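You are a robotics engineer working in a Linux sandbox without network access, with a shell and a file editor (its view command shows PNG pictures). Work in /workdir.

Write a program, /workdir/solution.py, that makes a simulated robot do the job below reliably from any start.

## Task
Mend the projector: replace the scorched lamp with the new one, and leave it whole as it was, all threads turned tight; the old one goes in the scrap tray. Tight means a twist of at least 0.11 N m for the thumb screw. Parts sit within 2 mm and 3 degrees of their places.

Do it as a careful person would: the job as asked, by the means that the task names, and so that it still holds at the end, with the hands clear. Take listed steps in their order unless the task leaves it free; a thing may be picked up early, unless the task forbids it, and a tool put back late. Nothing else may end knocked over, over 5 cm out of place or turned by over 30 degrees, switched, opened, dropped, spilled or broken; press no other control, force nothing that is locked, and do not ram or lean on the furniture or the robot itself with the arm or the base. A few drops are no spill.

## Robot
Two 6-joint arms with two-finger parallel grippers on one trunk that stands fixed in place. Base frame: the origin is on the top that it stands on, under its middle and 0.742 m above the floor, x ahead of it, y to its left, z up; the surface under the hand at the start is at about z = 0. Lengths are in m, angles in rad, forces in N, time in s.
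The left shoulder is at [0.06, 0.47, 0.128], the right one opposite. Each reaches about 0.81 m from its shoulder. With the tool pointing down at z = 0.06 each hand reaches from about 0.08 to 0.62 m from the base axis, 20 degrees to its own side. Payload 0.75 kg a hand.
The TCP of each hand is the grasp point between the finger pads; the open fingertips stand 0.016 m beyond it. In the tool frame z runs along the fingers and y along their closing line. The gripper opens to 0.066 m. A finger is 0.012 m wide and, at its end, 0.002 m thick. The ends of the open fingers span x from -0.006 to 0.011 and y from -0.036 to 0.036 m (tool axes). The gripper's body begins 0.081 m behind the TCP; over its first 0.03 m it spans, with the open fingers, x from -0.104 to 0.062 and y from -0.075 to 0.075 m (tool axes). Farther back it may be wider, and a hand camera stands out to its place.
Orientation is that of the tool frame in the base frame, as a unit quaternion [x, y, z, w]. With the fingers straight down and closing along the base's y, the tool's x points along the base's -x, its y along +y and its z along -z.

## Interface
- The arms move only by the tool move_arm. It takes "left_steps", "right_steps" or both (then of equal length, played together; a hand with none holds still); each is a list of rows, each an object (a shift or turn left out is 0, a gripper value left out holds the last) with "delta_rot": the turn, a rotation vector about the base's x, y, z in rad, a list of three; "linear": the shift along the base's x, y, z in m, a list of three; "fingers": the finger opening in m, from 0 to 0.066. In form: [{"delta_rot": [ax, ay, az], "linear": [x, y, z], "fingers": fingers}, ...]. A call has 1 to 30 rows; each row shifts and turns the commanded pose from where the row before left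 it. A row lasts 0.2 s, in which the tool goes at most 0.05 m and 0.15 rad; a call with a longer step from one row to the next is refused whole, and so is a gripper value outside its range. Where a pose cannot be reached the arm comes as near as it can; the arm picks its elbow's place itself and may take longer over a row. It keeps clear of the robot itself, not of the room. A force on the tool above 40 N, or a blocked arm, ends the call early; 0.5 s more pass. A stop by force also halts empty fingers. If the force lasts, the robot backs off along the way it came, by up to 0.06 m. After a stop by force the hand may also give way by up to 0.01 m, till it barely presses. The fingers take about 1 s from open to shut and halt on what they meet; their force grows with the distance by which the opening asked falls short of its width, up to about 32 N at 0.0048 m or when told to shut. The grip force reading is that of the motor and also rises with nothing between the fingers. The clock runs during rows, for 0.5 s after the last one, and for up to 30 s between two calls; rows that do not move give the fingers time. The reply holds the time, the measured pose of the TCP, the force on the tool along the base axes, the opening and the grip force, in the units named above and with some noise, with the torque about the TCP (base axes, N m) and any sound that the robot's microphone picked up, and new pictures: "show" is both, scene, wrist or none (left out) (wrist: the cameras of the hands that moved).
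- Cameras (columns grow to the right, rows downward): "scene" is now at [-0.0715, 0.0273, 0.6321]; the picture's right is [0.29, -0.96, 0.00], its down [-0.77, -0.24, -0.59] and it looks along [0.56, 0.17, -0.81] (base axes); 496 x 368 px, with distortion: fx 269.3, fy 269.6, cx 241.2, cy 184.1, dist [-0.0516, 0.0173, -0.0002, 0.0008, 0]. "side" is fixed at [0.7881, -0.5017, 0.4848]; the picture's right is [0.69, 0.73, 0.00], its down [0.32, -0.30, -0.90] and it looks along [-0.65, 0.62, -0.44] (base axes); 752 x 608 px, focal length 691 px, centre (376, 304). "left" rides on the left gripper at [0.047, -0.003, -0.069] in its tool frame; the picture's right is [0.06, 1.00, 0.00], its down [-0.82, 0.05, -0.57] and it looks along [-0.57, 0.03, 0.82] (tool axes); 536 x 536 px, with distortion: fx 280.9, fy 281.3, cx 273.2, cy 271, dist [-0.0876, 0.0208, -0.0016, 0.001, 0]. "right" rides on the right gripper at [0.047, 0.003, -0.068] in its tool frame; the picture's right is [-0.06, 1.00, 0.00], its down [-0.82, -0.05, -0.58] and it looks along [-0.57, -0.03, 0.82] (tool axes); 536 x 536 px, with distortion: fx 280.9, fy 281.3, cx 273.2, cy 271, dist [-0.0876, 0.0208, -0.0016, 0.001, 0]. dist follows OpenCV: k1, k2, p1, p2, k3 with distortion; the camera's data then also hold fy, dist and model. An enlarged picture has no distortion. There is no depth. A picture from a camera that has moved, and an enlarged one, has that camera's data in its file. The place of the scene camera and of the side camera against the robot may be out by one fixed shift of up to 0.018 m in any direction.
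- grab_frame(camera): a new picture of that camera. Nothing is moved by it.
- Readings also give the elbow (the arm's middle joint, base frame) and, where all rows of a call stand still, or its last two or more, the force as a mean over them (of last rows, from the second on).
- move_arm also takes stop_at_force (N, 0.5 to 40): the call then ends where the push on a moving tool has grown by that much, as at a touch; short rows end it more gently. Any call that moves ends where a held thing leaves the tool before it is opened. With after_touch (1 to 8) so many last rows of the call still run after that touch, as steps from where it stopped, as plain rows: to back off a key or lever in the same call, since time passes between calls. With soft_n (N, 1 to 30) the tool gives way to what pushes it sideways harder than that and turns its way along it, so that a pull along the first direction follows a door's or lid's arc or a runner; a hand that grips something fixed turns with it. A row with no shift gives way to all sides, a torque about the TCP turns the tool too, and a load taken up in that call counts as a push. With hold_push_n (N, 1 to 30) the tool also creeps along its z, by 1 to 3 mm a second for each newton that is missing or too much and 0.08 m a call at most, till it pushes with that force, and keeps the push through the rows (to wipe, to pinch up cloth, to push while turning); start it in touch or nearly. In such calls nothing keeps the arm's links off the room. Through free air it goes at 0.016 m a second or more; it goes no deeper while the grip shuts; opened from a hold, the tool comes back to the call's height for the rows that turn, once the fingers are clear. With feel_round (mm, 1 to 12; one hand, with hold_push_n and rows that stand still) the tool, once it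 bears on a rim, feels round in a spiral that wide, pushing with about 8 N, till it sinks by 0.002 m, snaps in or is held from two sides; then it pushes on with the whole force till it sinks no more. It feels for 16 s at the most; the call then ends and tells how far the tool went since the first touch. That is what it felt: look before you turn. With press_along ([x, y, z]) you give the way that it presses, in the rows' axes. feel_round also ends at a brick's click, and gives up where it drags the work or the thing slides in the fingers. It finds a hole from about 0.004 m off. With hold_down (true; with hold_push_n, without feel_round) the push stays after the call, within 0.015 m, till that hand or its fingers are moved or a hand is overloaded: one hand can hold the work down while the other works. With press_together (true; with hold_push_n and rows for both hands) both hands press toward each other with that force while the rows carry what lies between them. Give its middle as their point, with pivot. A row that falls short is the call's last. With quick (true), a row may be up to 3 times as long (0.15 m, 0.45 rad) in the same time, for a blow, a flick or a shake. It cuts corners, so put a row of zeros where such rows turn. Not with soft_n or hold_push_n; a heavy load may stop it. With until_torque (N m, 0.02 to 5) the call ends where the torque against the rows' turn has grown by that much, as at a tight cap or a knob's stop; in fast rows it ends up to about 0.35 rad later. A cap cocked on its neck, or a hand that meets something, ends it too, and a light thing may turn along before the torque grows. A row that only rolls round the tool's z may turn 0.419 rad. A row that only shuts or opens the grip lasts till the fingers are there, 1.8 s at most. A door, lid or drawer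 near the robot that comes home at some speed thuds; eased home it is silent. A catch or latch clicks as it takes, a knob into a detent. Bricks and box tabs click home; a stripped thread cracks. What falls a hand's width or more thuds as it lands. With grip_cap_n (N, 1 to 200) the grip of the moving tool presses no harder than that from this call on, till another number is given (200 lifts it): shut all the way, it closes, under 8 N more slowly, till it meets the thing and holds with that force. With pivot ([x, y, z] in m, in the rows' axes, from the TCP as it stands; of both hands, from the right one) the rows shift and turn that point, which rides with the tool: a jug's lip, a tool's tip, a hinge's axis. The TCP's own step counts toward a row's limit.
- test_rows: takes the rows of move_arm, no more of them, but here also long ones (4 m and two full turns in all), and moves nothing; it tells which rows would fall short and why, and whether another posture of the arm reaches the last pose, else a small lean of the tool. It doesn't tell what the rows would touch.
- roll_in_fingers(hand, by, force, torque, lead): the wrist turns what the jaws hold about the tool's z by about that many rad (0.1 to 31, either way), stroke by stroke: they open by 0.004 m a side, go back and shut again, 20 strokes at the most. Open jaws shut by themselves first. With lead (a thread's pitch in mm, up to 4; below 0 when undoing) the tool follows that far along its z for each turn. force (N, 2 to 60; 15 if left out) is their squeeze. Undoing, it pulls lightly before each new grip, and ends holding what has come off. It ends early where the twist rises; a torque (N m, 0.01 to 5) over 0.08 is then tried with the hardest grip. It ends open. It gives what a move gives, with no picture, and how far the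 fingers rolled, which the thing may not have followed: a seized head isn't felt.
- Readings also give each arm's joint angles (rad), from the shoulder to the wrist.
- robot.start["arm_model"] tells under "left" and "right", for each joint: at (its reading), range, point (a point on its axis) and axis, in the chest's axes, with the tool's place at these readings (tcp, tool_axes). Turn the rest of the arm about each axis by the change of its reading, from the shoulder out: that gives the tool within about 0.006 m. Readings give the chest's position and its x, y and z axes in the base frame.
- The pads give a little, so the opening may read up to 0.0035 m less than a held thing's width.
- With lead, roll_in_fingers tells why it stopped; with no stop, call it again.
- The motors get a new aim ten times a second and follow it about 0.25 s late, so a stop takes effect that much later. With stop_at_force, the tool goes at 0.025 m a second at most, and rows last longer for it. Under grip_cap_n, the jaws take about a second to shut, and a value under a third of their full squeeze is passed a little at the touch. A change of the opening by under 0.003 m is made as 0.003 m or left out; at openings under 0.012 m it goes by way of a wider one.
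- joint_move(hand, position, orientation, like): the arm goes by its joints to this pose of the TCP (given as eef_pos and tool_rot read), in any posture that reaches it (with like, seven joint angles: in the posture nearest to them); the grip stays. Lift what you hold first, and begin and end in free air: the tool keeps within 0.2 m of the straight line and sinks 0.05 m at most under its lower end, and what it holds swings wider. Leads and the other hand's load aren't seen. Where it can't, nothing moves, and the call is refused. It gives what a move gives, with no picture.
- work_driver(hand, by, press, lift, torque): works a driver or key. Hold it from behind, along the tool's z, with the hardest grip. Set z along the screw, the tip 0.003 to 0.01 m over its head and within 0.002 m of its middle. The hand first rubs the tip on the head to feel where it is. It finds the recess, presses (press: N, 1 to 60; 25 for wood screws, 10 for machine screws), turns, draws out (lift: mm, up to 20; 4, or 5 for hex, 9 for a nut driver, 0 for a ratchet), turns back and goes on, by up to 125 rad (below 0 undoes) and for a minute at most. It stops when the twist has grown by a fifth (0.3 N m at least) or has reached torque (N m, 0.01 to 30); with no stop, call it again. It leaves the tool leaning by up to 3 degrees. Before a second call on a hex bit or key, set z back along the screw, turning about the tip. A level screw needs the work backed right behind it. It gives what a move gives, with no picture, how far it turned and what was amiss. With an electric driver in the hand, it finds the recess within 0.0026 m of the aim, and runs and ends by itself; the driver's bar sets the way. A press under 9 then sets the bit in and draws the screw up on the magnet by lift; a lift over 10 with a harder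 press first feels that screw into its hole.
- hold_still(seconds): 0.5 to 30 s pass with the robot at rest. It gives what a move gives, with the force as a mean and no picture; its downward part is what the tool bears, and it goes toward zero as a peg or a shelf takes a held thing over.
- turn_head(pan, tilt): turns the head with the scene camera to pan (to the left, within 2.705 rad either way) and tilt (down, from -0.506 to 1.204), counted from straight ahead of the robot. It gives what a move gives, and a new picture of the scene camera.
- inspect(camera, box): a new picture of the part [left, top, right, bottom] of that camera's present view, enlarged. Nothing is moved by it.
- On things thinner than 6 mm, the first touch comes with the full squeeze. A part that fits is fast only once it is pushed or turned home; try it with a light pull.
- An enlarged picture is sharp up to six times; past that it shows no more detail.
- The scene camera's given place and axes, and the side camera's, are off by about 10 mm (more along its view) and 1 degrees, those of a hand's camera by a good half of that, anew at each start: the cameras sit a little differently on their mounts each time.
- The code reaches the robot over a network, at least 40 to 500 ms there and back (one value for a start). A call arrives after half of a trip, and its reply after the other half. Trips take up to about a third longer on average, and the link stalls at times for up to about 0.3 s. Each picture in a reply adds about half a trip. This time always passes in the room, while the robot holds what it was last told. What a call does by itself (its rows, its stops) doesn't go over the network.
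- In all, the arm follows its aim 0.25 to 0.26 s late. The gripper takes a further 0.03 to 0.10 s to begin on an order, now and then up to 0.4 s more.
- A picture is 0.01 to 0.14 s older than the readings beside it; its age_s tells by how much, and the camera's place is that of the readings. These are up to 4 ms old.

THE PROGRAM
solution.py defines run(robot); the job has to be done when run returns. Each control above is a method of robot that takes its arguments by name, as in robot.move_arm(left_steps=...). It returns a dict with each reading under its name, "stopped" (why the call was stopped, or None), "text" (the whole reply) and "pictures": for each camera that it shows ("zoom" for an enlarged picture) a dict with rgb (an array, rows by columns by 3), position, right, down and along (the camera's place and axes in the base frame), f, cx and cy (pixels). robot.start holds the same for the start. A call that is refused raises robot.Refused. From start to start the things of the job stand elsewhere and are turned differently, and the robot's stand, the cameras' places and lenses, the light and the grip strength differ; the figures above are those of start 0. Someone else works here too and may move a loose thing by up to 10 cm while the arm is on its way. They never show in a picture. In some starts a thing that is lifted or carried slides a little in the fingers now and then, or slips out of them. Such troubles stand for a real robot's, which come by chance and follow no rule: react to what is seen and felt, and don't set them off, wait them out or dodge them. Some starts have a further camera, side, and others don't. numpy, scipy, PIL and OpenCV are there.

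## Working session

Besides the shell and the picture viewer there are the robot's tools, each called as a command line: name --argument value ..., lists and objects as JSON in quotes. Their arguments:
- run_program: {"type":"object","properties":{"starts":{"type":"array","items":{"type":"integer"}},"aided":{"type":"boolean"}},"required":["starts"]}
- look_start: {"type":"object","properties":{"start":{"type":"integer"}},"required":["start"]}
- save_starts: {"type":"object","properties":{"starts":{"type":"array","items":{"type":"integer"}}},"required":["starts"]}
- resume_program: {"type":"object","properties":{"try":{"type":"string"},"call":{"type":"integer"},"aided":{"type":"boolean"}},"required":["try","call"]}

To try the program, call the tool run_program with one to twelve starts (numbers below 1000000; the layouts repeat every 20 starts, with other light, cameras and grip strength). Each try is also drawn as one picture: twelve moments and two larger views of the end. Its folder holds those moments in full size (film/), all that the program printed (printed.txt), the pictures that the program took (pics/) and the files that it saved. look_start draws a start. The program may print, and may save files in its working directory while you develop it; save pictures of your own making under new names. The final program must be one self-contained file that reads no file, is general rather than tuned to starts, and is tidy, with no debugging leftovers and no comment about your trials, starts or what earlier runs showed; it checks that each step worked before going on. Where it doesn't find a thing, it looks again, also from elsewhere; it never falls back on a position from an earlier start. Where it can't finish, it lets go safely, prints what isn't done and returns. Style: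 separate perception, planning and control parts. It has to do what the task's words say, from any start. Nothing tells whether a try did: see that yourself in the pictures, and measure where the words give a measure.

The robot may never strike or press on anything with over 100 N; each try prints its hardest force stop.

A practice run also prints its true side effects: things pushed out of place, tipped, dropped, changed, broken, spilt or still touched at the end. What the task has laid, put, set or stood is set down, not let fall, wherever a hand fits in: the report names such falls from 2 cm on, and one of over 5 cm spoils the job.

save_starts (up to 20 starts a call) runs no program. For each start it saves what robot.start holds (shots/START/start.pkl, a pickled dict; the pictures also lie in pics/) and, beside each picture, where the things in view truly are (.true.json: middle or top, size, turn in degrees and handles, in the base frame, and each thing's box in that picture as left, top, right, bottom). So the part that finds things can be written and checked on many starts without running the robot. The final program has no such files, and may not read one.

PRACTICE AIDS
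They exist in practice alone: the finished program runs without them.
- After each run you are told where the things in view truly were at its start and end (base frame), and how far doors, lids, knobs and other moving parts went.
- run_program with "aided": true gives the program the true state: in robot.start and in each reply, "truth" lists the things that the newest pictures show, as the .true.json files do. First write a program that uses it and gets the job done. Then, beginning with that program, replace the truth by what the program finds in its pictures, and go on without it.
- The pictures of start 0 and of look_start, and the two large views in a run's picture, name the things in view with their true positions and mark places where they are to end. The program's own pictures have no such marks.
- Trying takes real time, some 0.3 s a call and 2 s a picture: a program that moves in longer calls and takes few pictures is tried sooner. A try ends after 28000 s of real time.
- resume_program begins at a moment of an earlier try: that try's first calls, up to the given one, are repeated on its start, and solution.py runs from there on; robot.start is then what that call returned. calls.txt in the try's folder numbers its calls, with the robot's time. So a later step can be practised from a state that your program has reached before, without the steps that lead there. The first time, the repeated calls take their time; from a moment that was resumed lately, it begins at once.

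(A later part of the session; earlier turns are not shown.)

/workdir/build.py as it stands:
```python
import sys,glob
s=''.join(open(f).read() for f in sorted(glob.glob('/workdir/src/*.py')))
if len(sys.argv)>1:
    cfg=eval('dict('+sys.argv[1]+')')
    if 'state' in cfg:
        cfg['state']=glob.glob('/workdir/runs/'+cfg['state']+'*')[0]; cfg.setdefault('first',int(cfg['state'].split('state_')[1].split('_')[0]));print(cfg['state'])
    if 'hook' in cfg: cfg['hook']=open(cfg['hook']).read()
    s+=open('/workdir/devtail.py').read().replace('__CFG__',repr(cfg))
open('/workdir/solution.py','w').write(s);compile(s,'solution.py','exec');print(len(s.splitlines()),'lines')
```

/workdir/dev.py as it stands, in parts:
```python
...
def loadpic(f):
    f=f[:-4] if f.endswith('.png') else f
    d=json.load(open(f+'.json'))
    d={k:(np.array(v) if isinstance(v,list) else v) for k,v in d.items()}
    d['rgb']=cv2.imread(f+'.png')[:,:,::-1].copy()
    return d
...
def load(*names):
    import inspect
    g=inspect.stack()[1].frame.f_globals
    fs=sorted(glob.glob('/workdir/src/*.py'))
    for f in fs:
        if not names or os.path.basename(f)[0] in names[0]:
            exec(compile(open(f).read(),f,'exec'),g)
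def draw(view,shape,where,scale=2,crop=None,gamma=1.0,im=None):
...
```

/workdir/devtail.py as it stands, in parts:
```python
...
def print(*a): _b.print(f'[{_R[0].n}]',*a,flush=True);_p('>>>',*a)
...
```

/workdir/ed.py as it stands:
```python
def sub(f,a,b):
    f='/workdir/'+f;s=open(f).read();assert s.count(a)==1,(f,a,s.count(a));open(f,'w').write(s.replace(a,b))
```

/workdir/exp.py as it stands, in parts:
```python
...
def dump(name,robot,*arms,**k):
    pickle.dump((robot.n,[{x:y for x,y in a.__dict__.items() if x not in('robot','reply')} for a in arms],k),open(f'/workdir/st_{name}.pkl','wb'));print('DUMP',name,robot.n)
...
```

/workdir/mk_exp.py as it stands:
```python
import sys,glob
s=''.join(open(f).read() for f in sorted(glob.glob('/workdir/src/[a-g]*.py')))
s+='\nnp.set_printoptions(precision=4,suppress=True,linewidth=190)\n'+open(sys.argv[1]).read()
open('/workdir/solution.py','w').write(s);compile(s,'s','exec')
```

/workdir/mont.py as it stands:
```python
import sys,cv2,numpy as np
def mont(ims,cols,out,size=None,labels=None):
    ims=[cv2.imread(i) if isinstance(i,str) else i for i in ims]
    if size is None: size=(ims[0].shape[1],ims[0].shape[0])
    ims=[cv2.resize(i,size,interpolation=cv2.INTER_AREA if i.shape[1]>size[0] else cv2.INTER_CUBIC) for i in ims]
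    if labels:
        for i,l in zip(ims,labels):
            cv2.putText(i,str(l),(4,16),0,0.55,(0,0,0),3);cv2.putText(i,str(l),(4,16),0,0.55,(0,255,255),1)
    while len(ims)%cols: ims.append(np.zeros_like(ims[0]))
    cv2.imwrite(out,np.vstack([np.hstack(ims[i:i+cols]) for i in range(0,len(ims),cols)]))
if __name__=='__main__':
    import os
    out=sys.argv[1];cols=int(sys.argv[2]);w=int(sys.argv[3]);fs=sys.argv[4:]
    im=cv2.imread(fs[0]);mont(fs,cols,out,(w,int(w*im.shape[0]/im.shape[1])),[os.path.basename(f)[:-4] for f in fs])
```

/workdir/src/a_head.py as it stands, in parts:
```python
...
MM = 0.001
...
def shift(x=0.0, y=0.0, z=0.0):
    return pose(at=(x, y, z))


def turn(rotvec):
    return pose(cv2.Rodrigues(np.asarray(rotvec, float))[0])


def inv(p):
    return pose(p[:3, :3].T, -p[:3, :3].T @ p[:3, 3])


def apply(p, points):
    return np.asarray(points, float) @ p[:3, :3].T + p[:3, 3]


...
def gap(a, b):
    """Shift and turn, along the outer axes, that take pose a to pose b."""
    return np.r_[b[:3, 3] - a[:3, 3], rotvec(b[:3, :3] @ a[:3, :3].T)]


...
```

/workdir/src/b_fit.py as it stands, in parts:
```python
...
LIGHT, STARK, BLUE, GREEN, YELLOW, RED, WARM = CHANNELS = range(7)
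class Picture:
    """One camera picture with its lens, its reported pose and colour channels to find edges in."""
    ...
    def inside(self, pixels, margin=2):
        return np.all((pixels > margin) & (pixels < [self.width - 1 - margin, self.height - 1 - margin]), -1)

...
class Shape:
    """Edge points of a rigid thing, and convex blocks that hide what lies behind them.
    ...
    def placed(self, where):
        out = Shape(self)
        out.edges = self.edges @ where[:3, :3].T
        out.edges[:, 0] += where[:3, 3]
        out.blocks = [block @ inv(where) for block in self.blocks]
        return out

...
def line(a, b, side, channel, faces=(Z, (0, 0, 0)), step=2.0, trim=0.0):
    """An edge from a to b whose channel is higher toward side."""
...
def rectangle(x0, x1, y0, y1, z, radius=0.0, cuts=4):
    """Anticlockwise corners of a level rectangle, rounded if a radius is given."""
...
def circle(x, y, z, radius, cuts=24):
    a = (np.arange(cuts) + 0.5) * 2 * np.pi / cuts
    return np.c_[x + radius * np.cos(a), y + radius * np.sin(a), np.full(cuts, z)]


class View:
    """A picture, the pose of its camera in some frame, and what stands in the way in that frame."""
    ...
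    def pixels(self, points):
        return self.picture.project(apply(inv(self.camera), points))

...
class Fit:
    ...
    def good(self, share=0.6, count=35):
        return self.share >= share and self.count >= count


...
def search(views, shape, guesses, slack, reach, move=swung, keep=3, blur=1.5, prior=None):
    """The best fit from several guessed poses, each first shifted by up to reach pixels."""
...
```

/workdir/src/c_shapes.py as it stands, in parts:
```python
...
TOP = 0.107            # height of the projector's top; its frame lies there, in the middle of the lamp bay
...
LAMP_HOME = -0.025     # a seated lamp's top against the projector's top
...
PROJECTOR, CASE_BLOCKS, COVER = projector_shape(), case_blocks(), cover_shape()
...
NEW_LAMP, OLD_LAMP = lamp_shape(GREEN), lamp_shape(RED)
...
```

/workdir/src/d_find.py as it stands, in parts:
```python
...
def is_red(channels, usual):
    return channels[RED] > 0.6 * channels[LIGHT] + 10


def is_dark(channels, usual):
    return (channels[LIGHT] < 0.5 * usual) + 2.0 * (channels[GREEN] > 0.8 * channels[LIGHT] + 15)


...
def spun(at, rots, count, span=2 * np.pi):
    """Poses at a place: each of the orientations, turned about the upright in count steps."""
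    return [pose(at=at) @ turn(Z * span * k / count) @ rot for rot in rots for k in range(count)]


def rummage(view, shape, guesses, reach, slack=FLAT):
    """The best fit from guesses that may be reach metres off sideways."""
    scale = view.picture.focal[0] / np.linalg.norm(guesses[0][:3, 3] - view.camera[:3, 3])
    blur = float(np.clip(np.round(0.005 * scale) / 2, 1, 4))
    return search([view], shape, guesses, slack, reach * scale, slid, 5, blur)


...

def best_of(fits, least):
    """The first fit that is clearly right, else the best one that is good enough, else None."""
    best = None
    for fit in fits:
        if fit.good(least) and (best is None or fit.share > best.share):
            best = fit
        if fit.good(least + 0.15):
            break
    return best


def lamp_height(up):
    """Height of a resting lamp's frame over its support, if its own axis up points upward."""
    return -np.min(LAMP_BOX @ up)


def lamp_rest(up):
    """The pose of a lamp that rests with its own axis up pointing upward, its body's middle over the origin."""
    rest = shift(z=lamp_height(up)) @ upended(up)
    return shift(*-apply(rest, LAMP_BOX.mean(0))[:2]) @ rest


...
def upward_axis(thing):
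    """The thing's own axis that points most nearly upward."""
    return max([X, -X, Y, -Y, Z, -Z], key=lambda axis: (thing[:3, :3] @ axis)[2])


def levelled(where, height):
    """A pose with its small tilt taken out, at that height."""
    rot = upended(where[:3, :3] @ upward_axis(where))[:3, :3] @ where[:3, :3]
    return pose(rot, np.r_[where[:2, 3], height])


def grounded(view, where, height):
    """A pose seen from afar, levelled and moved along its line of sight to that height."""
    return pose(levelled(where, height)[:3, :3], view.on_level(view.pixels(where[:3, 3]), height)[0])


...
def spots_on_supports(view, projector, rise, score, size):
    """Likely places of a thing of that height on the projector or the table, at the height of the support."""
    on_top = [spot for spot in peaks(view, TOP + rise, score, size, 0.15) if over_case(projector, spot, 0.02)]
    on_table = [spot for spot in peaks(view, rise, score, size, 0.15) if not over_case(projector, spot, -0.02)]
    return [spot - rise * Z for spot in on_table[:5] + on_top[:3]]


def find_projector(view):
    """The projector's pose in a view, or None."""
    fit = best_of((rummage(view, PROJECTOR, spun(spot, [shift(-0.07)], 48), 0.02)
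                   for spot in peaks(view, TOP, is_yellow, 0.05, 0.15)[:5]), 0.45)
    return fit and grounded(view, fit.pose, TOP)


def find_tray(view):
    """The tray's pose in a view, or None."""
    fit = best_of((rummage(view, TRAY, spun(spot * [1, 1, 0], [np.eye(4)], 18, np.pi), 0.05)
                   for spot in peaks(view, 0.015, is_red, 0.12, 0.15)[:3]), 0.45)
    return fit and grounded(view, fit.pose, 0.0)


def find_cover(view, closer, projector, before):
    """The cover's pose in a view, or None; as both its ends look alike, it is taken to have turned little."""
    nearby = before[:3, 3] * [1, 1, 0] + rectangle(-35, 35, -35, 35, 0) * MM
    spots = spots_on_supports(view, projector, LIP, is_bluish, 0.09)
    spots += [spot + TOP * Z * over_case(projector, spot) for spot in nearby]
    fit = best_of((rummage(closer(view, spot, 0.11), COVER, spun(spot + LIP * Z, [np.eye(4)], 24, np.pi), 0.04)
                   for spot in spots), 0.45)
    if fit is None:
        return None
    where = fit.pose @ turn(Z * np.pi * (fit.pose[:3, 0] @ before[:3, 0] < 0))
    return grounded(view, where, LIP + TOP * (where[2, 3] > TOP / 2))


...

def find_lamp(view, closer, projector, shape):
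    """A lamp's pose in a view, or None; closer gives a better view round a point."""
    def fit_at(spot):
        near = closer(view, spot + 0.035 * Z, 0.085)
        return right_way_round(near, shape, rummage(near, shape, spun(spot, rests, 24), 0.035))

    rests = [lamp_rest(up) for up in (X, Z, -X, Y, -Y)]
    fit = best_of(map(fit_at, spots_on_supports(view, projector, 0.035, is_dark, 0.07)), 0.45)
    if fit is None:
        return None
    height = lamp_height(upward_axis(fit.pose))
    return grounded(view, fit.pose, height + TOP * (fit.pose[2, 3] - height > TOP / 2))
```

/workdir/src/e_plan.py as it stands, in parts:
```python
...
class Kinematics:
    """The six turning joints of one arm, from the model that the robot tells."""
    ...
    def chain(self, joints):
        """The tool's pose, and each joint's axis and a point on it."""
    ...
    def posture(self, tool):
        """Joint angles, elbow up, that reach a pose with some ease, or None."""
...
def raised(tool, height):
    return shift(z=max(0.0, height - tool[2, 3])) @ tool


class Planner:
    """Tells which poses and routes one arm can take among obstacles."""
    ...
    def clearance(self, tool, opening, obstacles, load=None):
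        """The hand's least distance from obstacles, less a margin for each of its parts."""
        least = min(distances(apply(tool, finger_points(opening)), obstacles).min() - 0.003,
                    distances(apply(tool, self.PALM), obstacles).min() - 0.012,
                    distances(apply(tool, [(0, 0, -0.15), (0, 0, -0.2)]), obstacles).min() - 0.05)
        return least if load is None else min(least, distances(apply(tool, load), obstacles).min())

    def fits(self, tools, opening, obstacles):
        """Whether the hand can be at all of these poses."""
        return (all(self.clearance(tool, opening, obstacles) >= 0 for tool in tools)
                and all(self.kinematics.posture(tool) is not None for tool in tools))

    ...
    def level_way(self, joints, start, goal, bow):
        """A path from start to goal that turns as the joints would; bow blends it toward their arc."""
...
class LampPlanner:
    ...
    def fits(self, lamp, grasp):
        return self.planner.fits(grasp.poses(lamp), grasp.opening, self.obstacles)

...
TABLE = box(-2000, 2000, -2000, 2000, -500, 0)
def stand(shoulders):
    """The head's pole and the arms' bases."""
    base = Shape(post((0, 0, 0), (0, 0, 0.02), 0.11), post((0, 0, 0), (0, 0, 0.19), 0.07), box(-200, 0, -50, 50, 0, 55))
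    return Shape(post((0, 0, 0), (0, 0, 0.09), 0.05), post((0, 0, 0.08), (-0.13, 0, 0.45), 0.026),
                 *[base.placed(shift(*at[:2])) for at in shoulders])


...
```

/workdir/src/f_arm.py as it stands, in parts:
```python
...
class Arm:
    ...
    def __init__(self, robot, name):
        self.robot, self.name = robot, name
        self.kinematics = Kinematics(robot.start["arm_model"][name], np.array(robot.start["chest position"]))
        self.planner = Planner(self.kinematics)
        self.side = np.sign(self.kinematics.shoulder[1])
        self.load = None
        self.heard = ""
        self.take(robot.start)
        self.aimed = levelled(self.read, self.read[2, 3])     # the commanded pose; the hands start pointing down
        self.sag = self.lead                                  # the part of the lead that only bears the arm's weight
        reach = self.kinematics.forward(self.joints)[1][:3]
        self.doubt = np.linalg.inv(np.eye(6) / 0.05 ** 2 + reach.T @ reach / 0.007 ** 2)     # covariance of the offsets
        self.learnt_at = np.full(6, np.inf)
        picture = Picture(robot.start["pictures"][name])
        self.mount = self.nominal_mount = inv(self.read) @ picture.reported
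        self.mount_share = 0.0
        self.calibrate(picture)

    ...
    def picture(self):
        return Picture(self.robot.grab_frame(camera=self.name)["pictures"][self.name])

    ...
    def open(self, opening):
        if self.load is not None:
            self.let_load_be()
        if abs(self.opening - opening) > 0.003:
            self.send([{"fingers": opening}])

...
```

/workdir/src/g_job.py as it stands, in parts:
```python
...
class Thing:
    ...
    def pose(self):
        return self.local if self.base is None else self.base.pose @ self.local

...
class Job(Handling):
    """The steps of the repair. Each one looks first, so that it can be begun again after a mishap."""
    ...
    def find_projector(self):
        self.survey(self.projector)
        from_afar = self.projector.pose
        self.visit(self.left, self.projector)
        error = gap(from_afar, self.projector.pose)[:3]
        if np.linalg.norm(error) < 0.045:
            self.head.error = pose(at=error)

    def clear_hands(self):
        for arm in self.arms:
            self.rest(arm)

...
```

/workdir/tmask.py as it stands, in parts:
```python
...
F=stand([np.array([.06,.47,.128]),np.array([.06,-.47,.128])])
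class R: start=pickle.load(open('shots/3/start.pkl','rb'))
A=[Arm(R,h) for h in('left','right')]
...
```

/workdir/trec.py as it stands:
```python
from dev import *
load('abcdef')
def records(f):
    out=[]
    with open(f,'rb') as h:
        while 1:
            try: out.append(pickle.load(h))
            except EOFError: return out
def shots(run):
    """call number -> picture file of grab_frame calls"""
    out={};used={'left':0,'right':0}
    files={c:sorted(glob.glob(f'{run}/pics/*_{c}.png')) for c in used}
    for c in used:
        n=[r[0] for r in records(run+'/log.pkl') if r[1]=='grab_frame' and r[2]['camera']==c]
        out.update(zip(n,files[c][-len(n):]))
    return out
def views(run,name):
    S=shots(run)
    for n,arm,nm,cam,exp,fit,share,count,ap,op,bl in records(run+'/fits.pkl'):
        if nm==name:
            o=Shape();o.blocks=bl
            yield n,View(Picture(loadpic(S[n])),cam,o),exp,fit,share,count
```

```bash
cd /workdir && cat > e_self.py <<'E'
import pickle
def run(robot):
    job=Job(robot);arm=job.left;job.clear_hands()
    rng=np.random.default_rng(1);out=[]
    K=arm.kinematics
    while len(out)<900:
        p=np.array([rng.uniform(-.12,.33),rng.uniform(.05,.7),rng.uniform(.02,.16)])
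        a=rng.uniform(0,2*np.pi);lean=rng.uniform(0,1.0)
        tool=pose(at=p)@turn(np.array([np.cos(a),np.sin(a),0])*lean)@turn(Z*rng.uniform(0,2*np.pi))@turn(Y*np.pi)
        if arm.planner.clearance(tool,.066,TABLE)<0: continue
        c=arm.planner.clearance(tool,.066,job.stand)
        if not -.03<c<.07: continue
        j=K.posture(tool)
        if j is None: continue
        up=raised(tool,.25)
        path=arm.planner.level_way(arm.joints,arm.pose,up,1)
        if path is None: continue
        path=path[::-1][::max(1,len(path)//4)][::-1]+[tool]
        rows=[];b=arm.aimed
        for t in path:
            g=gap(b,t);rows.append({'linear':g[:3].tolist(),'delta_rot':g[3:].tolist()});b=t
        try: r=robot.test_rows(left_steps=rows)
        except robot.Refused as e: print(e);continue
        out.append((tool,j,c,len(rows),r['text']))
        if len(out)<4: print(r['text'][:400])
        if len(out)%50==0: pickle.dump(out,open('self.pkl','wb'))
    pickle.dump(robot.start['arm_model'],open('model.pkl','wb'))
E
python3 mk_exp.py e_self.py
```

```text
(no output)
```

resume_program --try "053_start83" --call 0

```text
refused: call: 1 to 61 in that try
```

resume_program --try "053_start83" --call 2

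```text
start 83: the program crashed; ended at 9 s after 0 calls; force stops 0; side effects: none; picture: runs/055_start83/film.png
truly, at the start (base frame, m): lamp cover middle [0.221, -0.002, 0.115], turned -90.0 degrees; new lamp middle [0.271, 0.329, 0.03], turned 172.0 degrees; thumb screw middle [0.221, 0.054, 0.113], turned -90.0 degrees; thumb screw middle [0.221, -0.058, 0.113], turned -90.0 degrees; scrap tray top [0.24, -0.26, 0.004], turned -90.0 degrees; white projector middle [0.25, 0.05, 0.054], turned -90.0 degrees; leaflet middle [0.513, 0.073, 0.133], turned -93.0 degrees; scrap tray middle [0.24, -0.26, 0.014], turned -90.0 degrees
truly, at the end (base frame, m): lamp cover middle [0.221, -0.002, 0.115], turned -90.0 degrees; new lamp middle [0.271, 0.329, 0.03], turned 172.0 degrees; thumb screw middle [0.221, 0.054, 0.113], turned -90.0 degrees; thumb screw middle [0.221, -0.058, 0.113], turned -90.0 degrees; scrap tray top [0.24, -0.26, 0.004], turned -90.0 degrees; scrap tray middle [0.24, -0.26, 0.014], turned -90.0 degrees; coiled network cable middle [0.61, -0.47, 0.01], turned -50.0 degrees; slide clicker middle [0.63, 0.63, 0.009], turned -65.0 degrees
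Traceback (most recent call last):
  File "solution.py", line 1979, in run
    job=Job(robot);arm=job.left;job.clear_hands()
  File "solution.py", line 1354, in __init__
    self.left, self.right = self.arms = Arm(robot, "left"), Arm(robot, "right")
                                        ~~~^^^^^^^^^^^^^^^
  File "solution.py", line 1067, in __init__
    picture = Picture(robot.start["pictures"][name])
                      ~~~~~~~~~~~~~~~~~~~~~~~^^^^^^
KeyError: 'left'
```

```bash
cd /workdir && sed -e 's/^def run(robot):/def experiment(job):\n    import pickle;robot=_R[0]._r/' -e 's/job=Job(robot);//' -e "s/^    pickle.dump(robot.start.*/    raise SystemExit/" e_self.py > h_self.py && echo "if k==1: experiment(job)" >> h_self.py && python3 build.py "halt=0,hook='h_self.py',state='053_start83/state_1_5.'"
```

```text
/workdir/runs/053_start83/state_1_5.pkl
2080 lines
```

resume_program --try "053_start83" --call 5

```text
start 83: the program ran to its end; ended at 203 s after 901 calls; force stops 0; side effects: none; picture: runs/056_start83/film.png
truly, at the start (base frame, m): lamp cover middle [0.221, -0.002, 0.115], turned -90.0 degrees; new lamp middle [0.271, 0.329, 0.03], turned 172.0 degrees; thumb screw middle [0.221, 0.054, 0.113], turned -90.0 degrees; thumb screw middle [0.221, -0.058, 0.113], turned -90.0 degrees; scrap tray top [0.24, -0.26, 0.004], turned -90.0 degrees; white projector middle [0.25, 0.05, 0.054], turned -90.0 degrees; leaflet middle [0.513, 0.073, 0.133], turned -93.0 degrees; scrap tray middle [0.24, -0.26, 0.014], turned -90.0 degrees
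truly, at the end (base frame, m): lamp cover middle [0.221, -0.002, 0.115], turned -90.0 degrees; new lamp middle [0.271, 0.329, 0.03], turned 172.0 degrees; thumb screw middle [0.221, 0.054, 0.113], turned -90.0 degrees; thumb screw middle [0.221, -0.058, 0.113], turned -90.0 degrees; scrap tray top [0.24, -0.26, 0.004], turned -90.0 degrees; scrap tray middle [0.24, -0.26, 0.014], turned -90.0 degrees; coiled network cable middle [0.61, -0.47, 0.01], turned -50.0 degrees; slide clicker middle [0.63, 0.63, 0.009], turned -65.0 degrees
[6] every row is in reach
[6] every row is in reach
[6] left hand would fall short: row 6 (row 6: the arm would meet the robot's body; short by 0.013 m and 0.0 rad; no clear posture reaches the last pose from here; it does with the tool turned by [0.279, -0.332, -0.297] rad about the base axes)
[6] END t 22 cpu 19
```

```bash
cd /workdir && cat > t_self.py <<'E'
from trec import *
import re,collections
D=pickle.load(open('runs/056_start83/self.pkl','rb'))
S=pickle.load(open('shots/3/start.pkl','rb'))
K=Kinematics(S['arm_model']['left'],np.array(S['chest position']))
print(K.points.round(3).tolist())
print(collections.Counter((re.sub(r'[-\d.]+','#',t)[:75], f'row {n} ' in t) for _,_,_,n,t in D).most_common(6))
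rows=[]
for tool,j,c,n,t in D:
    if 'every row' in t: rows.append((tool,j,c,0,0))
    elif f"short: row {n} (row {n}: the arm would meet the robot's body" in t: rows.append((tool,j,c,1,float(re.search(r'short by ([\d.]+)',t).group(1))))
T=np.array([r[0] for r in rows]);C=np.array([r[2] for r in rows]);H=np.array([r[3] for r in rows]);J=np.array([r[1] for r in rows])
P=Planner(K);pole=stand([])
CP=np.array([P.clearance(t,.066,pole) for t in T]);isb=CP>C+1e-6
if __name__=='__main__':
  for nm,m in(('base',isb),('pole',~isb)):
    print(nm,[(lo,int(H[m&(C>=lo/1e3)&(C<lo/1e3+.01)].sum()),int((m&(C>=lo/1e3)&(C<lo/1e3+.01)).sum())) for lo in range(-30,70,10)])
  im=np.full((800,600,3),255,'u1')
  px=lambda p:(int((p[0]+.2)*1e3),int((.8-p[1])*1e3))
  cv2.circle(im,px((.06,.47)),70,(0,0,0));cv2.circle(im,px((0,0)),50,(0,0,0))
  for t,h in zip(T,H):
    cv2.line(im,px(t[:3,3]),px(apply(t,(0,0,-.06))),(0,0,255) if h else (0,200,0));cv2.circle(im,px(t[:3,3]),2,(0,0,255) if h else (0,200,0),-1)
  cv2.imwrite('v/m.png',im)
E
python3 t_self.py
```

```text
[[0.06, 0.47, 0.08], [0.06, 0.47, 0.128], [0.112, 0.408, 0.423], [0.24, 0.256, 0.449], [0.304, 0.181, 0.462], [0.303, 0.182, 0.357]]
[(('every row is in reach', False), 804), (("left hand would fall short: row # (row #: the arm would meet the robot's bo", True), 76), (("left hand would fall short: row #, # (row #: the arm would meet the robot's", False), 16), (('left hand would fall short: row # (row #: joint # at its end (# is at the s', True), 4)]
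base [(-30, 19, 43), (-20, 23, 65), (-10, 12, 58), (0, 5, 67), (10, 5, 82), (20, 0, 82), (30, 0, 63), (40, 0, 79), (50, 0, 63), (60, 0, 67)]
pole [(-30, 5, 8), (-20, 5, 13), (-10, 2, 16), (0, 0, 9), (10, 0, 24), (20, 0, 28), (30, 0, 20), (40, 0, 23), (50, 0, 32), (60, 0, 38)]
```

View /workdir/v/m.png

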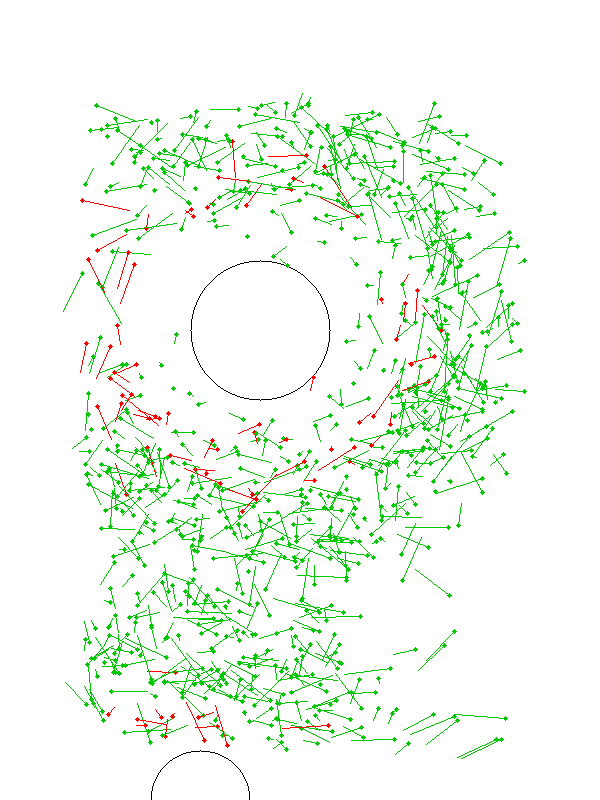

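```bash
cd /workdir && cat > t_self2.py <<'E'
from t_self import *
t83=pose(Rotation.from_quat([-0.608,0.72,-0.213,-0.258]).as_matrix(),[0.2165,0.4001,0.065]);print('83:',P.clearance(t83,.06,stand([K.shoulder])))
T=np.r_[T[isb],[t83]];H=np.r_[H[isb],1]>0;J=np.r_[J[isb],[K.posture(t83)]];C=np.r_[C[isb],0.001]
G=np.stack(np.meshgrid(np.arange(-120,121,15),np.arange(-90,91,15),np.arange(-220,21,15)),-1).reshape(-1,3)*MM
W=np.einsum('nij,gj->ngi',T[:,:3,:3],G)+T[:,None,:3,3]
def seg(a,b):
    a=np.broadcast_to(a,(len(T),3))[:,None];b=np.broadcast_to(b,(len(T),3))[:,None];d=b-a
    t=np.clip(((W-a)*d).sum(-1)/(d*d).sum(-1),0,1);return np.linalg.norm(W-a-t[...,None]*d,axis=-1)
pts=np.array([K.chain(j)[2] for j in J]);ax=np.array([K.chain(j)[1] for j in J])
up=pts[:,2]-pts[:,1]
knee=np.array([p+Rotation.from_rotvec(-a*.197).apply(u)*.98 for p,a,u in zip(pts[:,1],ax[:,1],up)])
F={'upper':seg(pts[:,1],knee),'col':seg(np.array([.06,.47,0]),np.array([.06,.47,.128])),'low':seg(np.array([.06,.47,0]),np.array([.06,.47,.06])),'fore':seg(pts[:,2],pts[:,3]),'rear':seg(np.array([.06,.47,.03]),np.array([-.1,.47,.03]))}
left=H.copy()
for it in range(5):
    best=None
    for k,d in F.items():
        r=np.sort(d[~H],0)[1];n=(d[left]<r).sum(0);g=n.argmax()
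        if best is None or n[g]>best[0]: best=(n[g],k,g,r[g])
    n,k,g,r=best;hit=F[k][:,g]<r;print(n,k,G[g]*1e3,round(r*1e3),'of unmodelled',(hit&left&(C>0)).sum(),hit[-1]);left&=~hit
print(left.sum(),(left&(C>0)).sum())
for i in np.flatnonzero(H&(C>0)): print((apply(inv(T[i]),K.shoulder)*1e3).round(),J[i].round(2),round(C[i]*1e3))
E
python3 t_self2.py | tail -19
```

```text
[(('every row is in reach', False), 804), (("left hand would fall short: row # (row #: the arm would meet the robot's bo", True), 76), (("left hand would fall short: row #, # (row #: the arm would meet the robot's", False), 16), (('left hand would fall short: row # (row #: joint # at its end (# is at the s', True), 4)]
83: 0.012920634876704622
24 rear [-30. -15. -85.] 157 of unmodelled 2 False
16 low [  0.  30. -55.] 137 of unmodelled 2 False
13 low [  0. -15. -70.] 152 of unmodelled 1 False
3 low [ 30.  60. -25.] 99 of unmodelled 0 False
2 col [105. -90. -55.] 37 of unmodelled 0 False
7 6
[-13. 182. -30.] [ 2.13 -0.24  2.49  0.52  1.33  0.96] 17
[-115. -147.  -53.] [ 1.93 -0.05  2.53  0.36  1.12 -2.67] 14
[  35. -143.  -43.] [-0.17 -0.18  2.61  0.56  1.39 -2.14] 0
[151.  36.  11.] [ 2.58 -0.21  2.44  0.34  1.45 -0.3 ] 1
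[139.  17. -19.] [-1.38 -0.32  2.56 -0.19  1.3   0.42] 10
[-17. 157. -75.] [ 1.71 -0.08  2.66 -0.63  1.22  2.47] 4
[ 30. 154. -37.] [-0.46 -0.44  2.58  0.13  1.17  1.21] 7
[ -8. 164. -57.] [ 0.93 -0.44  2.6   0.05  1.06  1.56] 13
[ -29. -172. -101.] [-2.   -0.17  2.66  0.71  1.08 -2.53] 19
[ 17. 160. -81.] [ 0.55 -0.44  2.67  0.25  0.97  1.17] 8
[  6. 166. -75.] [-0.29 -0.28  2.64  0.64  1.22  0.74] 1
```

```bash
cd /workdir && cat > t_lampset.py <<'E'
# data set: (kind, file, camera, blocks, projector, shape name, true pose or None)
from trec import *
out=[];rng=np.random.default_rng(0)
for run in sorted(glob.glob('runs/05[23]_*')):
    S=shots(run);F=records(run+'/fits.pkl');P=None;seen=set()
    for n,arm,nm,cam,exp,fit,share,count,ap,op,bl in F:
        if nm=='projector' and count>200: P=levelled(fit,TOP)
        if nm.endswith('lamp') and share>.5 and np.linalg.norm(ap[:3,3]-fit[:3,3])>.095 and fit[2,3]<.1: out.append(('bay' if fit[2,3]>.07 else 'hand',S[n],cam,bl,P,nm,fit))
        elif nm=='old lamp' and fit[2,3]<.07 and op>.02: out.append(('tray',S[n],cam,bl,P,nm,fit))
        elif nm in('cover','tray','projector') and n not in seen and rng.random()<.022 and P is not None:
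            seen.add(n);out.append(('neg',S[n],cam,bl+CASE_BLOCKS.placed(P).blocks+(COVER.placed(fit).blocks if nm=='cover' else []),P,rng.choice(['new lamp','old lamp']),None))
        elif nm.endswith('lamp') and share<.4 and run[-2:] in('77','78') and n!=276: out.append(('neg',S[n],cam,bl,P,nm,None))
    # head
    st=sorted(glob.glob(run+'/pics/*_zoom.png'));first=[f for f in F if f[2]=='new lamp'][0];P0=levelled([f for f in F if f[2]=='projector'][0][5],TOP)
    sc=[f for f in sorted(glob.glob(run+'/pics/*_scene.png')) if f<st[0]][-1]
    pic=Picture(loadpic(sc));p=find_projector(View(pic,pic.reported));err=pose(at=P0[:3,3]-p[:3,3])
    bl=Shape(stand([np.array([.06,.47,.128]),np.array([.06,-.47,.128])]),CASE_BLOCKS.placed(P0),COVER.placed(P0)).blocks
    out.append(('head',(sc,st[0]),err,bl,P0,'new lamp',first[5]))
pickle.dump(out,open('lampset.pkl','wb'))
import collections;print(collections.Counter(o[0] for o in out))
E
python3 t_lampset.py; cat > t_lampfind.py <<'E'
from dev import *
import time
load('abcdef')
cv2.setNumThreads(1)
D=pickle.load(open('lampset.pkl','rb'))
_rw=right_way_round;LOG=[]
def right_way_round(v,s,f,lead=1.0):
    r=_rw(v,s,f,lead);LOG.append((v,r));return r
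def one(i):
    kind,f,cam,bl,P,nm,true=D[i];o=Shape();o.blocks=bl;del LOG[:]
    if kind=='head':
        pic,z=Picture(loadpic(f[0])),Picture(loadpic(f[1]));v=View(pic,cam@pic.reported,o);zv=View(z,cam@z.reported,o)
        closer=lambda v,p,r:zv if z.inside(zv.pixels(p),60) else v
    else: v=View(Picture(loadpic(f)),cam,o);closer=lambda v,*a:v
    t=time.process_time();w=find_lamp(v,closer,P,NEW_LAMP if nm=='new lamp' else OLD_LAMP);t=time.process_time()-t
    ok=lambda w:true is not None and (np.linalg.norm(gap(true,w)[:3])<.045 and np.linalg.norm(gap(true,w)[3:])<.25 or kind=='head' and 'start78' in f[0] and w[0,3]<0 and w[2,0]>.9)
    return i,kind,'none' if w is None else 'ok' if ok(w) else 'WRONG',t,[(ok(r.pose),r.share,r.count,r.firmness,r.pose) for _,r in LOG]
if __name__=='__main__':
    from multiprocessing import Pool
    import collections
    R=Pool(2).map(one,[i for i in range(len(D)) if len(sys.argv)<2 or D[i][0] in sys.argv[1]],1);pickle.dump(R,open('lampres.pkl','wb'))
    print(sorted(collections.Counter((r[1],r[2]) for r in R).items()),'cpu',np.percentile([r[3] for r in R],[50,100]))
    for k in('head','hand','bay','tray'):
        a=np.array([x[1:4] for r in R if r[1]==k for x in r[4] if x[0]])
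        if len(a): print('true',k,np.percentile(a,[0,5,50],axis=0).T.round(2).tolist())
    a=np.array([x[1:4] for r in R for x in r[4] if not x[0] and x[1]>=.45 and x[2]>=35]);print('false',len(a),np.percentile(a,[50,95,100],axis=0).T.round(2).tolist())
    print([(r[0],r[1],r[2]) for r in R if (r[2]=='none')!=(r[1]=='neg') or r[2]=='WRONG'][:40])
E
export OMP_NUM_THREADS=1 OPENBLAS_NUM_THREADS=1; time python3 t_lampfind.py
```

```text
Counter({'hand': 87, 'neg': 61, 'head': 24, 'bay': 22, 'tray': 22})multiprocessing.pool.RemoteTraceback: 
"""
Traceback (most recent call last):
  File "/workdir/t_lampfind.py", line 15, in one
    t=time.process_time();w=find_lamp(v,closer,P,NEW_LAMP if nm=='new lamp' else OLD_LAMP);t=time.process_time()-t
                            ~~~~~~~~~^^^^^^^^^^^^^^^^^^^^^^^^^^^^^^^^^^^^^^^^^^^^^^^^^^^^^
  File "/workdir/src/d_find.py", line 182, in find_lamp
    fit = best_of(map(fit_at, spots_on_supports(view, projector, 0.035, is_dark, 0.07)), 0.45)
                              ~~~~~~~~~~~~~~~~~^^^^^^^^^^^^^^^^^^^^^^^^^^^^^^^^^^^^^^^
  File "/workdir/src/d_find.py", line 137, in spots_on_supports
    on_top = [spot for spot in peaks(view, TOP + rise, score, size, 0.15) if over_case(projector, spot, 0.02)]
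                                                                             ~~~~~~~~~^^^^^^^^^^^^^^^^^^^^^^^
  File "/workdir/src/d_find.py", line 131, in over_case
    x, y, _ = apply(inv(projector), point) / MM
                    ~~~^^^^^^^^^^^
  File "/workdir/src/a_head.py", line 40, in inv
    return pose(p[:3, :3].T, -p[:3, :3].T @ p[:3, 3])
                ~^^^^^^^^
TypeError: 'NoneType' object is not subscriptable
"""

The above exception was the direct cause of the following exception:

Traceback (most recent call last):
  File "/workdir/t_lampfind.py", line 21, in <module>
    R=Pool(2).map(one,[i for i in range(len(D)) if len(sys.argv)<2 or D[i][0] in sys.argv[1]],1);pickle.dump(R,open('lampres.pkl','wb'))
TypeError: 'NoneType' object is not subscriptable

real	3m16.802s
user	6m23.063s
sys	0m5.062s
```

```bash
cd /workdir && sed -i "s/if nm=='projector' and count>200:/if nm=='projector' and (count>200 or P is None):/" t_lampset.py && python3 t_lampset.py; export OMP_NUM_THREADS=1 OPENBLAS_NUM_THREADS=1; python3 t_lampfind.py 2>&1 | tail -12
```

```text
Counter({'hand': 87, 'neg': 61, 'head': 24, 'bay': 22, 'tray': 22})
[(('bay', 'WRONG'), 22), (('hand', 'WRONG'), 5), (('hand', 'ok'), 82), (('head', 'WRONG'), 1), (('head', 'ok'), 23), (('neg', 'WRONG'), 40), (('neg', 'none'), 21), (('tray', 'WRONG'), 16), (('tray', 'ok'), 6)] cpu [1.4018 6.4422]
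true head [[0.73, 0.74, 0.81], [181.63, 201.46, 256.13], [0.34, 0.37, 0.58]]
true hand [[0.65, 0.71, 0.86], [166.81, 197.95, 284.06], [0.32, 0.43, 0.63]]
true tray [[0.38, 0.42, 0.79], [140.32, 145.74, 259.05], [0.01, 0.03, 0.48]]
false 154 [[0.57, 0.9, 1.0], [68.06, 116.12, 132.22], [0.16, 0.57, 1.0]]
[(3, 'neg', 'WRONG'), (4, 'neg', 'WRONG'), (5, 'bay', 'WRONG'), (6, 'tray', 'WRONG'), (8, 'neg', 'WRONG'), (10, 'hand', 'WRONG'), (12, 'neg', 'WRONG'), (13, 'bay', 'WRONG'), (14, 'tray', 'WRONG'), (17, 'neg', 'WRONG'), (22, 'bay', 'WRONG'), (30, 'bay', 'WRONG'), (32, 'tray', 'WRONG'), (38, 'neg', 'WRONG'), (39, 'bay', 'WRONG'), (40, 'tray', 'WRONG'), (47, 'neg', 'WRONG'), (48, 'bay', 'WRONG'), (54, 'neg', 'WRONG'), (55, 'neg', 'WRONG'), (56, 'bay', 'WRONG'), (57, 'tray', 'WRONG'), (59, 'neg', 'WRONG'), (63, 'neg', 'WRONG'), (64, 'bay', 'WRONG'), (65, 'tray', 'WRONG'), (68, 'neg', 'WRONG'), (72, 'neg', 'WRONG'), (73, 'bay', 'WRONG'), (74, 'tray', 'WRONG'), (77, 'neg', 'WRONG'), (78, 'neg', 'WRONG'), (82, 'neg', 'WRONG'), (83, 'bay', 'WRONG'), (87, 'neg', 'WRONG'), (88, 'neg', 'WRONG'), (93, 'bay', 'WRONG'), (94, 'tray', 'WRONG'), (97, 'neg', 'WRONG'), (99, 'neg', 'WRONG')]
```

```bash
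cd /workdir && python3 - <<'E'
from ed import sub
f='src/d_find.py'
sub(f,'''    return (channels[LIGHT] < 0.5 * usual) + 2.0 * (channels[GREEN] > 0.8 * channels[LIGHT] + 15)
''','''    dark = (channels[LIGHT] < 0.5 * usual) & ~is_red(channels, usual)
    return dark + 1.5 * (channels[GREEN] > 0.8 * channels[LIGHT] + 15)
''')
sub(f,'''def best_of(fits, least):
    """The first fit that is clearly right, else the best one that is good enough, else None."""
    best = None
    for fit in fits:
        if fit.good(least) and (best is None or fit.share > best.share):
            best = fit
        if fit.good(least + 0.15):
            break
    return best
''','''def best_of(fits, count):
    """The first fit that is clearly right, else the best one on which that many edge points agree, else None."""
    best = None
    for fit in fits:
        if fit.good(0.45, count) and (best is None or fit.merit > best.merit):
            best = fit
        if fit.good(0.6, count) and fit.firmness > 0.3:
            break
    return best
''')
s=open(f).read()
s=s.replace("0.15)[:5]), 0.45)","0.15)[:5]), 35)").replace("0.15)[:3]), 0.45)","0.15)[:3]), 35)").replace("for spot in spots), 0.45)","for spot in spots), 35)")
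i=s.index('def find_lamp')
s=s[:i]+'''def find_lamp(view, closer, projector, shape):
    """A lamp's pose in a view, or None; closer gives a better view round a point."""
    def fit_at(spot):
        near = closer(view, spot + 0.035 * Z, 0.095)
        return right_way_round(near, shape, rummage(near, shape, spun(spot, rests, 24), 0.05))

    rests = [lamp_rest(up) for up in (X, Z, -X, Y, -Y)]
    fit = best_of(map(fit_at, spots_on_supports(view, projector, 0.035, is_dark, 0.07)), 140)
    if fit is None:
        return None
    height = lamp_height(upward_axis(fit.pose))
    return grounded(view, fit.pose, height + TOP * (fit.pose[2, 3] - height > TOP / 2))
'''
open(f,'w').write(s)
E
export OMP_NUM_THREADS=1 OPENBLAS_NUM_THREADS=1; timeout 570 python3 t_lampfind.py head,hand,neg,tray 2>&1 | tail -12
```

```text
[(('hand', 'none'), 4), (('hand', 'ok'), 83), (('head', 'ok'), 24), (('neg', 'none'), 61), (('tray', 'none'), 11), (('tray', 'ok'), 11)] cpu [ 2.9206 10.5063]
true head [[0.72, 0.73, 0.81], [178.24, 201.69, 255.74], [0.34, 0.37, 0.58]]
true hand [[0.39, 0.7, 0.86], [89.17, 190.5, 279.23], [0.01, 0.42, 0.63]]
true tray [[0.38, 0.43, 0.78], [127.17, 135.06, 259.05], [0.01, 0.01, 0.48]]
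false 165 [[0.59, 0.88, 1.0], [72.43, 114.27, 132.91], [0.17, 0.66, 1.0]]
[(6, 'tray', 'none'), (32, 'tray', 'none'), (40, 'tray', 'none'), (52, 'hand', 'none'), (57, 'tray', 'none'), (65, 'tray', 'none'), (70, 'hand', 'none'), (90, 'hand', 'none'), (100, 'hand', 'none'), (104, 'tray', 'none'), (127, 'tray', 'none'), (134, 'tray', 'none'), (156, 'tray', 'none'), (173, 'tray', 'none'), (212, 'tray', 'none')]
```

```bash
cd /workdir && cat > t_lampshow.py <<'E'
from t_lampfind import *
ims=[]
for i in map(int,sys.argv[1:]):
    kind,f,cam,bl,P,nm,true=D[i];o=Shape();o.blocks=bl;v=View(Picture(loadpic(f)),cam,o);sh=NEW_LAMP if nm=='new lamp' else OLD_LAMP
    r=one(i);im=None
    for x in r[4][:1]: im=draw(v,sh,x[4],1,im=im)
    if im is None: im=v.picture.rgb[:,:,::-1].astype('u1').copy()
    for s in spots_on_supports(v,P,.035,is_dark,.07): cv2.circle(im,tuple(v.pixels(s+.035*Z).astype(int).tolist()),7,(255,0,255),-1)
    ims.append(cv2.resize(im,(300,300),interpolation=cv2.INTER_AREA))
cv2.imwrite('v/m.png',np.vstack([np.hstack(ims[k:k+4]) for k in range(0,len(ims),4)]))
E
python3 t_lampshow.py 52 70 90 100 6 32 40 57
```

```text
(no output)
```

View /workdir/v/m.png

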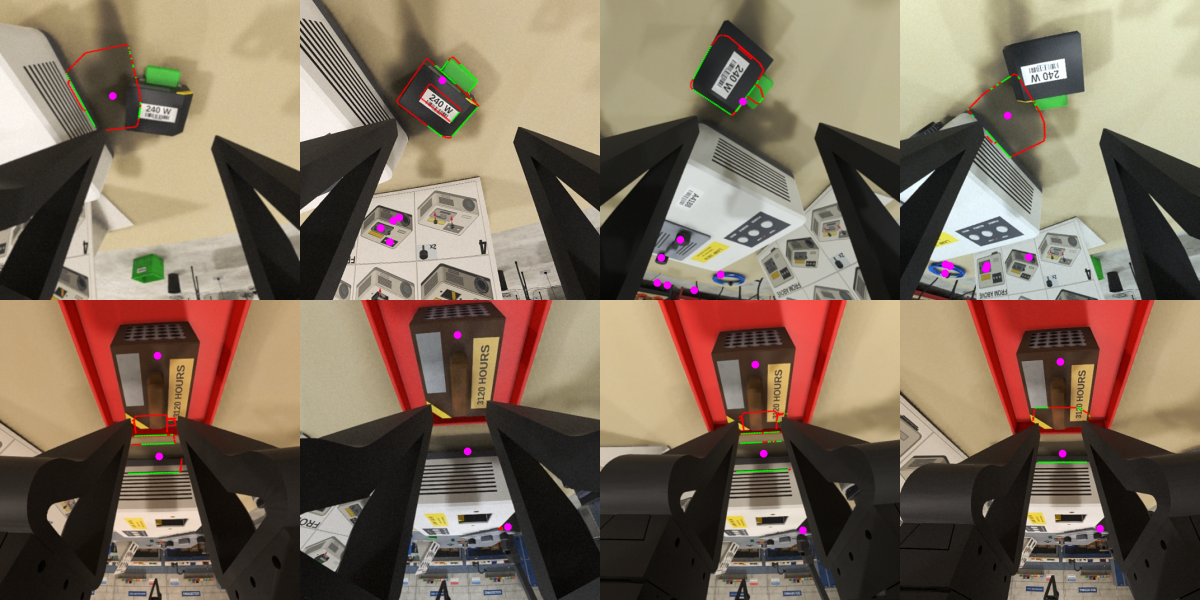

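```bash
cd /workdir && python3 - <<'E'
from ed import sub
f='src/d_find.py'
sub(f,"dark = (channels[LIGHT] < 0.5 * usual) & ~is_red(channels, usual)\n    return dark + 1.5","dark = np.clip(2.4 - 4 * channels[LIGHT] / usual, 0, 1.2) * ~is_red(channels, usual)\n    return dark + 1.5")
s=open(f).read()
i=s.index('def find_lamp')
s=s[:i]+'''def find_lamp(view, closer, projector, shape):
    """The pose of a lamp that rests on the table or the projector, or None; closer gives a better view round a point."""
    def fit_at(spot):
        near = closer(view, spot + 0.035 * Z, 0.095)
        guesses = [guess for at in around(spot, 0.022) for guess in spun(at, rests, 24)]
        return right_way_round(near, shape, rummage(near, shape, guesses, 0.028))

    rests = [lamp_rest(up) for up in (X, Z, -X, Y, -Y)]
    fit = best_of(map(fit_at, spots_on_supports(view, projector, 0.035, is_dark, 0.07)), 140)
    if fit is None:
        return None
    height = lamp_height(upward_axis(fit.pose))
    return grounded(view, fit.pose, height + TOP * (fit.pose[2, 3] - height > TOP / 2))


def find_lamp_in_bay(view, projector, shape):
    """The pose of a lamp at any depth in the bay, or None."""
    guesses = [projector @ shift(z=z) for z in np.arange(LAMP_HOME, 0.06, 0.003)]
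    fit = best_of([rummage(view, shape, guesses, 0.012)], 120)
    return fit and fit.pose
'''
open(f,'w').write(s)
sub(f,'''def rummage(view''','''def around(point, distance):
    """Four points on a level square round a point."""
    return point + distance * rectangle(-1, 1, -1, 1, 0)


def rummage(view''')
sub(f,'''    nearby = before[:3, 3] * [1, 1, 0] + rectangle(-35, 35, -35, 35, 0) * MM
''','')
sub(f,"for spot in nearby]","for spot in around(before[:3, 3] * [1, 1, 0], 0.035)]")
E
export OMP_NUM_THREADS=1 OPENBLAS_NUM_THREADS=1; timeout 570 python3 t_lampfind.py head,hand,tray 2>&1 | tail -12
```

```text
[(('hand', 'none'), 4), (('hand', 'ok'), 83), (('head', 'none'), 3), (('head', 'ok'), 21), (('tray', 'none'), 9), (('tray', 'ok'), 13)] cpu [ 4.0185 20.6747]
true head [[0.72, 0.74, 0.82], [201.0, 205.57, 259.98], [0.38, 0.4, 0.62]]
true hand [[0.44, 0.7, 0.86], [99.6, 201.32, 279.87], [0.03, 0.43, 0.63]]
true tray [[0.76, 0.77, 0.8], [259.1, 260.35, 265.08], [0.4, 0.41, 0.5]]
false 56 [[0.57, 0.76, 0.9], [73.98, 110.37, 132.92], [0.12, 0.42, 0.57]]
[(14, 'tray', 'none'), (23, 'tray', 'none'), (32, 'tray', 'none'), (40, 'tray', 'none'), (49, 'tray', 'none'), (79, 'head', 'none'), (81, 'hand', 'none'), (110, 'hand', 'none'), (139, 'head', 'none'), (146, 'tray', 'none'), (151, 'hand', 'none'), (156, 'tray', 'none'), (161, 'hand', 'none'), (166, 'tray', 'none'), (185, 'tray', 'none'), (215, 'head', 'none')]
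```

```bash
cd /workdir && cat > t_bay.py <<'E'
from t_lampfind import *
from trec import records,shots
_b=best_of;L=[]
def best_of(fits,c):
    fits=list(fits);L[:]=fits;return _b(fits,c)
out=[]
for kind,f,cam,bl,P,nm,true in D:
    if kind!='bay': continue
    o=Shape();o.blocks=bl;v=View(Picture(loadpic(f)),cam,o)
    w=find_lamp_in_bay(v,P@shift(.004,-.005),OLD_LAMP);out.append(f"{L[0].share:.2f}/{L[0].count:.0f}/{'-' if w is None else round(np.linalg.norm(gap(true,w)[:3])*1e3)}")
print(*out)
run='runs/053_start77';S=shots(run)
for n,arm,nm,cam,exp,fit,share,count,ap,op,bl in records(run+'/fits.pkl'):
    if nm=='projector' and count>200:P=fit
    if n==276:
        o=Shape();o.blocks=bl;v=View(Picture(loadpic(S[n])),cam,o);w=find_lamp_in_bay(v,P,OLD_LAMP);print(L[0].share,L[0].count,(inv(P)@L[0].pose)[:3,3])
# counts of the other finders, true and false
T=[];Fa=[]
for kind,f,cam,bl,P,nm,true in D[:110]:
    o=Shape();o.blocks=bl
    if kind=='head':
        pic=Picture(loadpic(f[0]));v=View(pic,cam@pic.reported,stand([np.array([.06,.47,.128]),np.array([.06,-.47,.128])]))
        for name,fn in(('proj',find_projector),('tray',find_tray),('cover',lambda v:find_cover(v,lambda v,*a:v,P,P))):
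            fn(v);ref={'proj':P,'cover':P,'tray':P@shift(.019,-.258,-TOP)}[name]
            for x in L: (T if np.linalg.norm(x.pose[:3,3]-ref[:3,3])<.05 and x.share>.6 else Fa).append((name,x.share,x.count,x.firmness))
    elif kind=='hand':
        v=View(Picture(loadpic(f)),cam,o)
        for name,fn in(('tray',find_tray),('cover',lambda v:find_cover(v,lambda v,*a:v,P,P))):
            del L[:];fn(v)
            for x in L: Fa.append((name,x.share,x.count,x.firmness))
for name in('proj','tray','cover'):
    a=np.array([x[1:] for x in T if x[0]==name]);b=np.array([x[1:] for x in Fa if x[0]==name and x[1]>.45 and x[2]>35])
    print(name,np.percentile(a,[0,10,50],axis=0).T.round(2).tolist(),len(b),len(b) and np.percentile(b,[50,100],axis=0).T.round(2).tolist())
E
export OMP_NUM_THREADS=1 OPENBLAS_NUM_THREADS=1; timeout 570 python3 t_bay.py 2>&1 | tail
```

```text
Traceback (most recent call last):
  File "/workdir/t_bay.py", line 10, in <module>
    w=find_lamp_in_bay(v,P@shift(.004,-.005),OLD_LAMP);out.append(f"{L[0].share:.2f}/{L[0].count:.0f}/{'-' if w is None else round(np.linalg.norm(gap(true,w)[:3])*1e3)}")
                                                                     ~^^^
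IndexError: list index out of range
```

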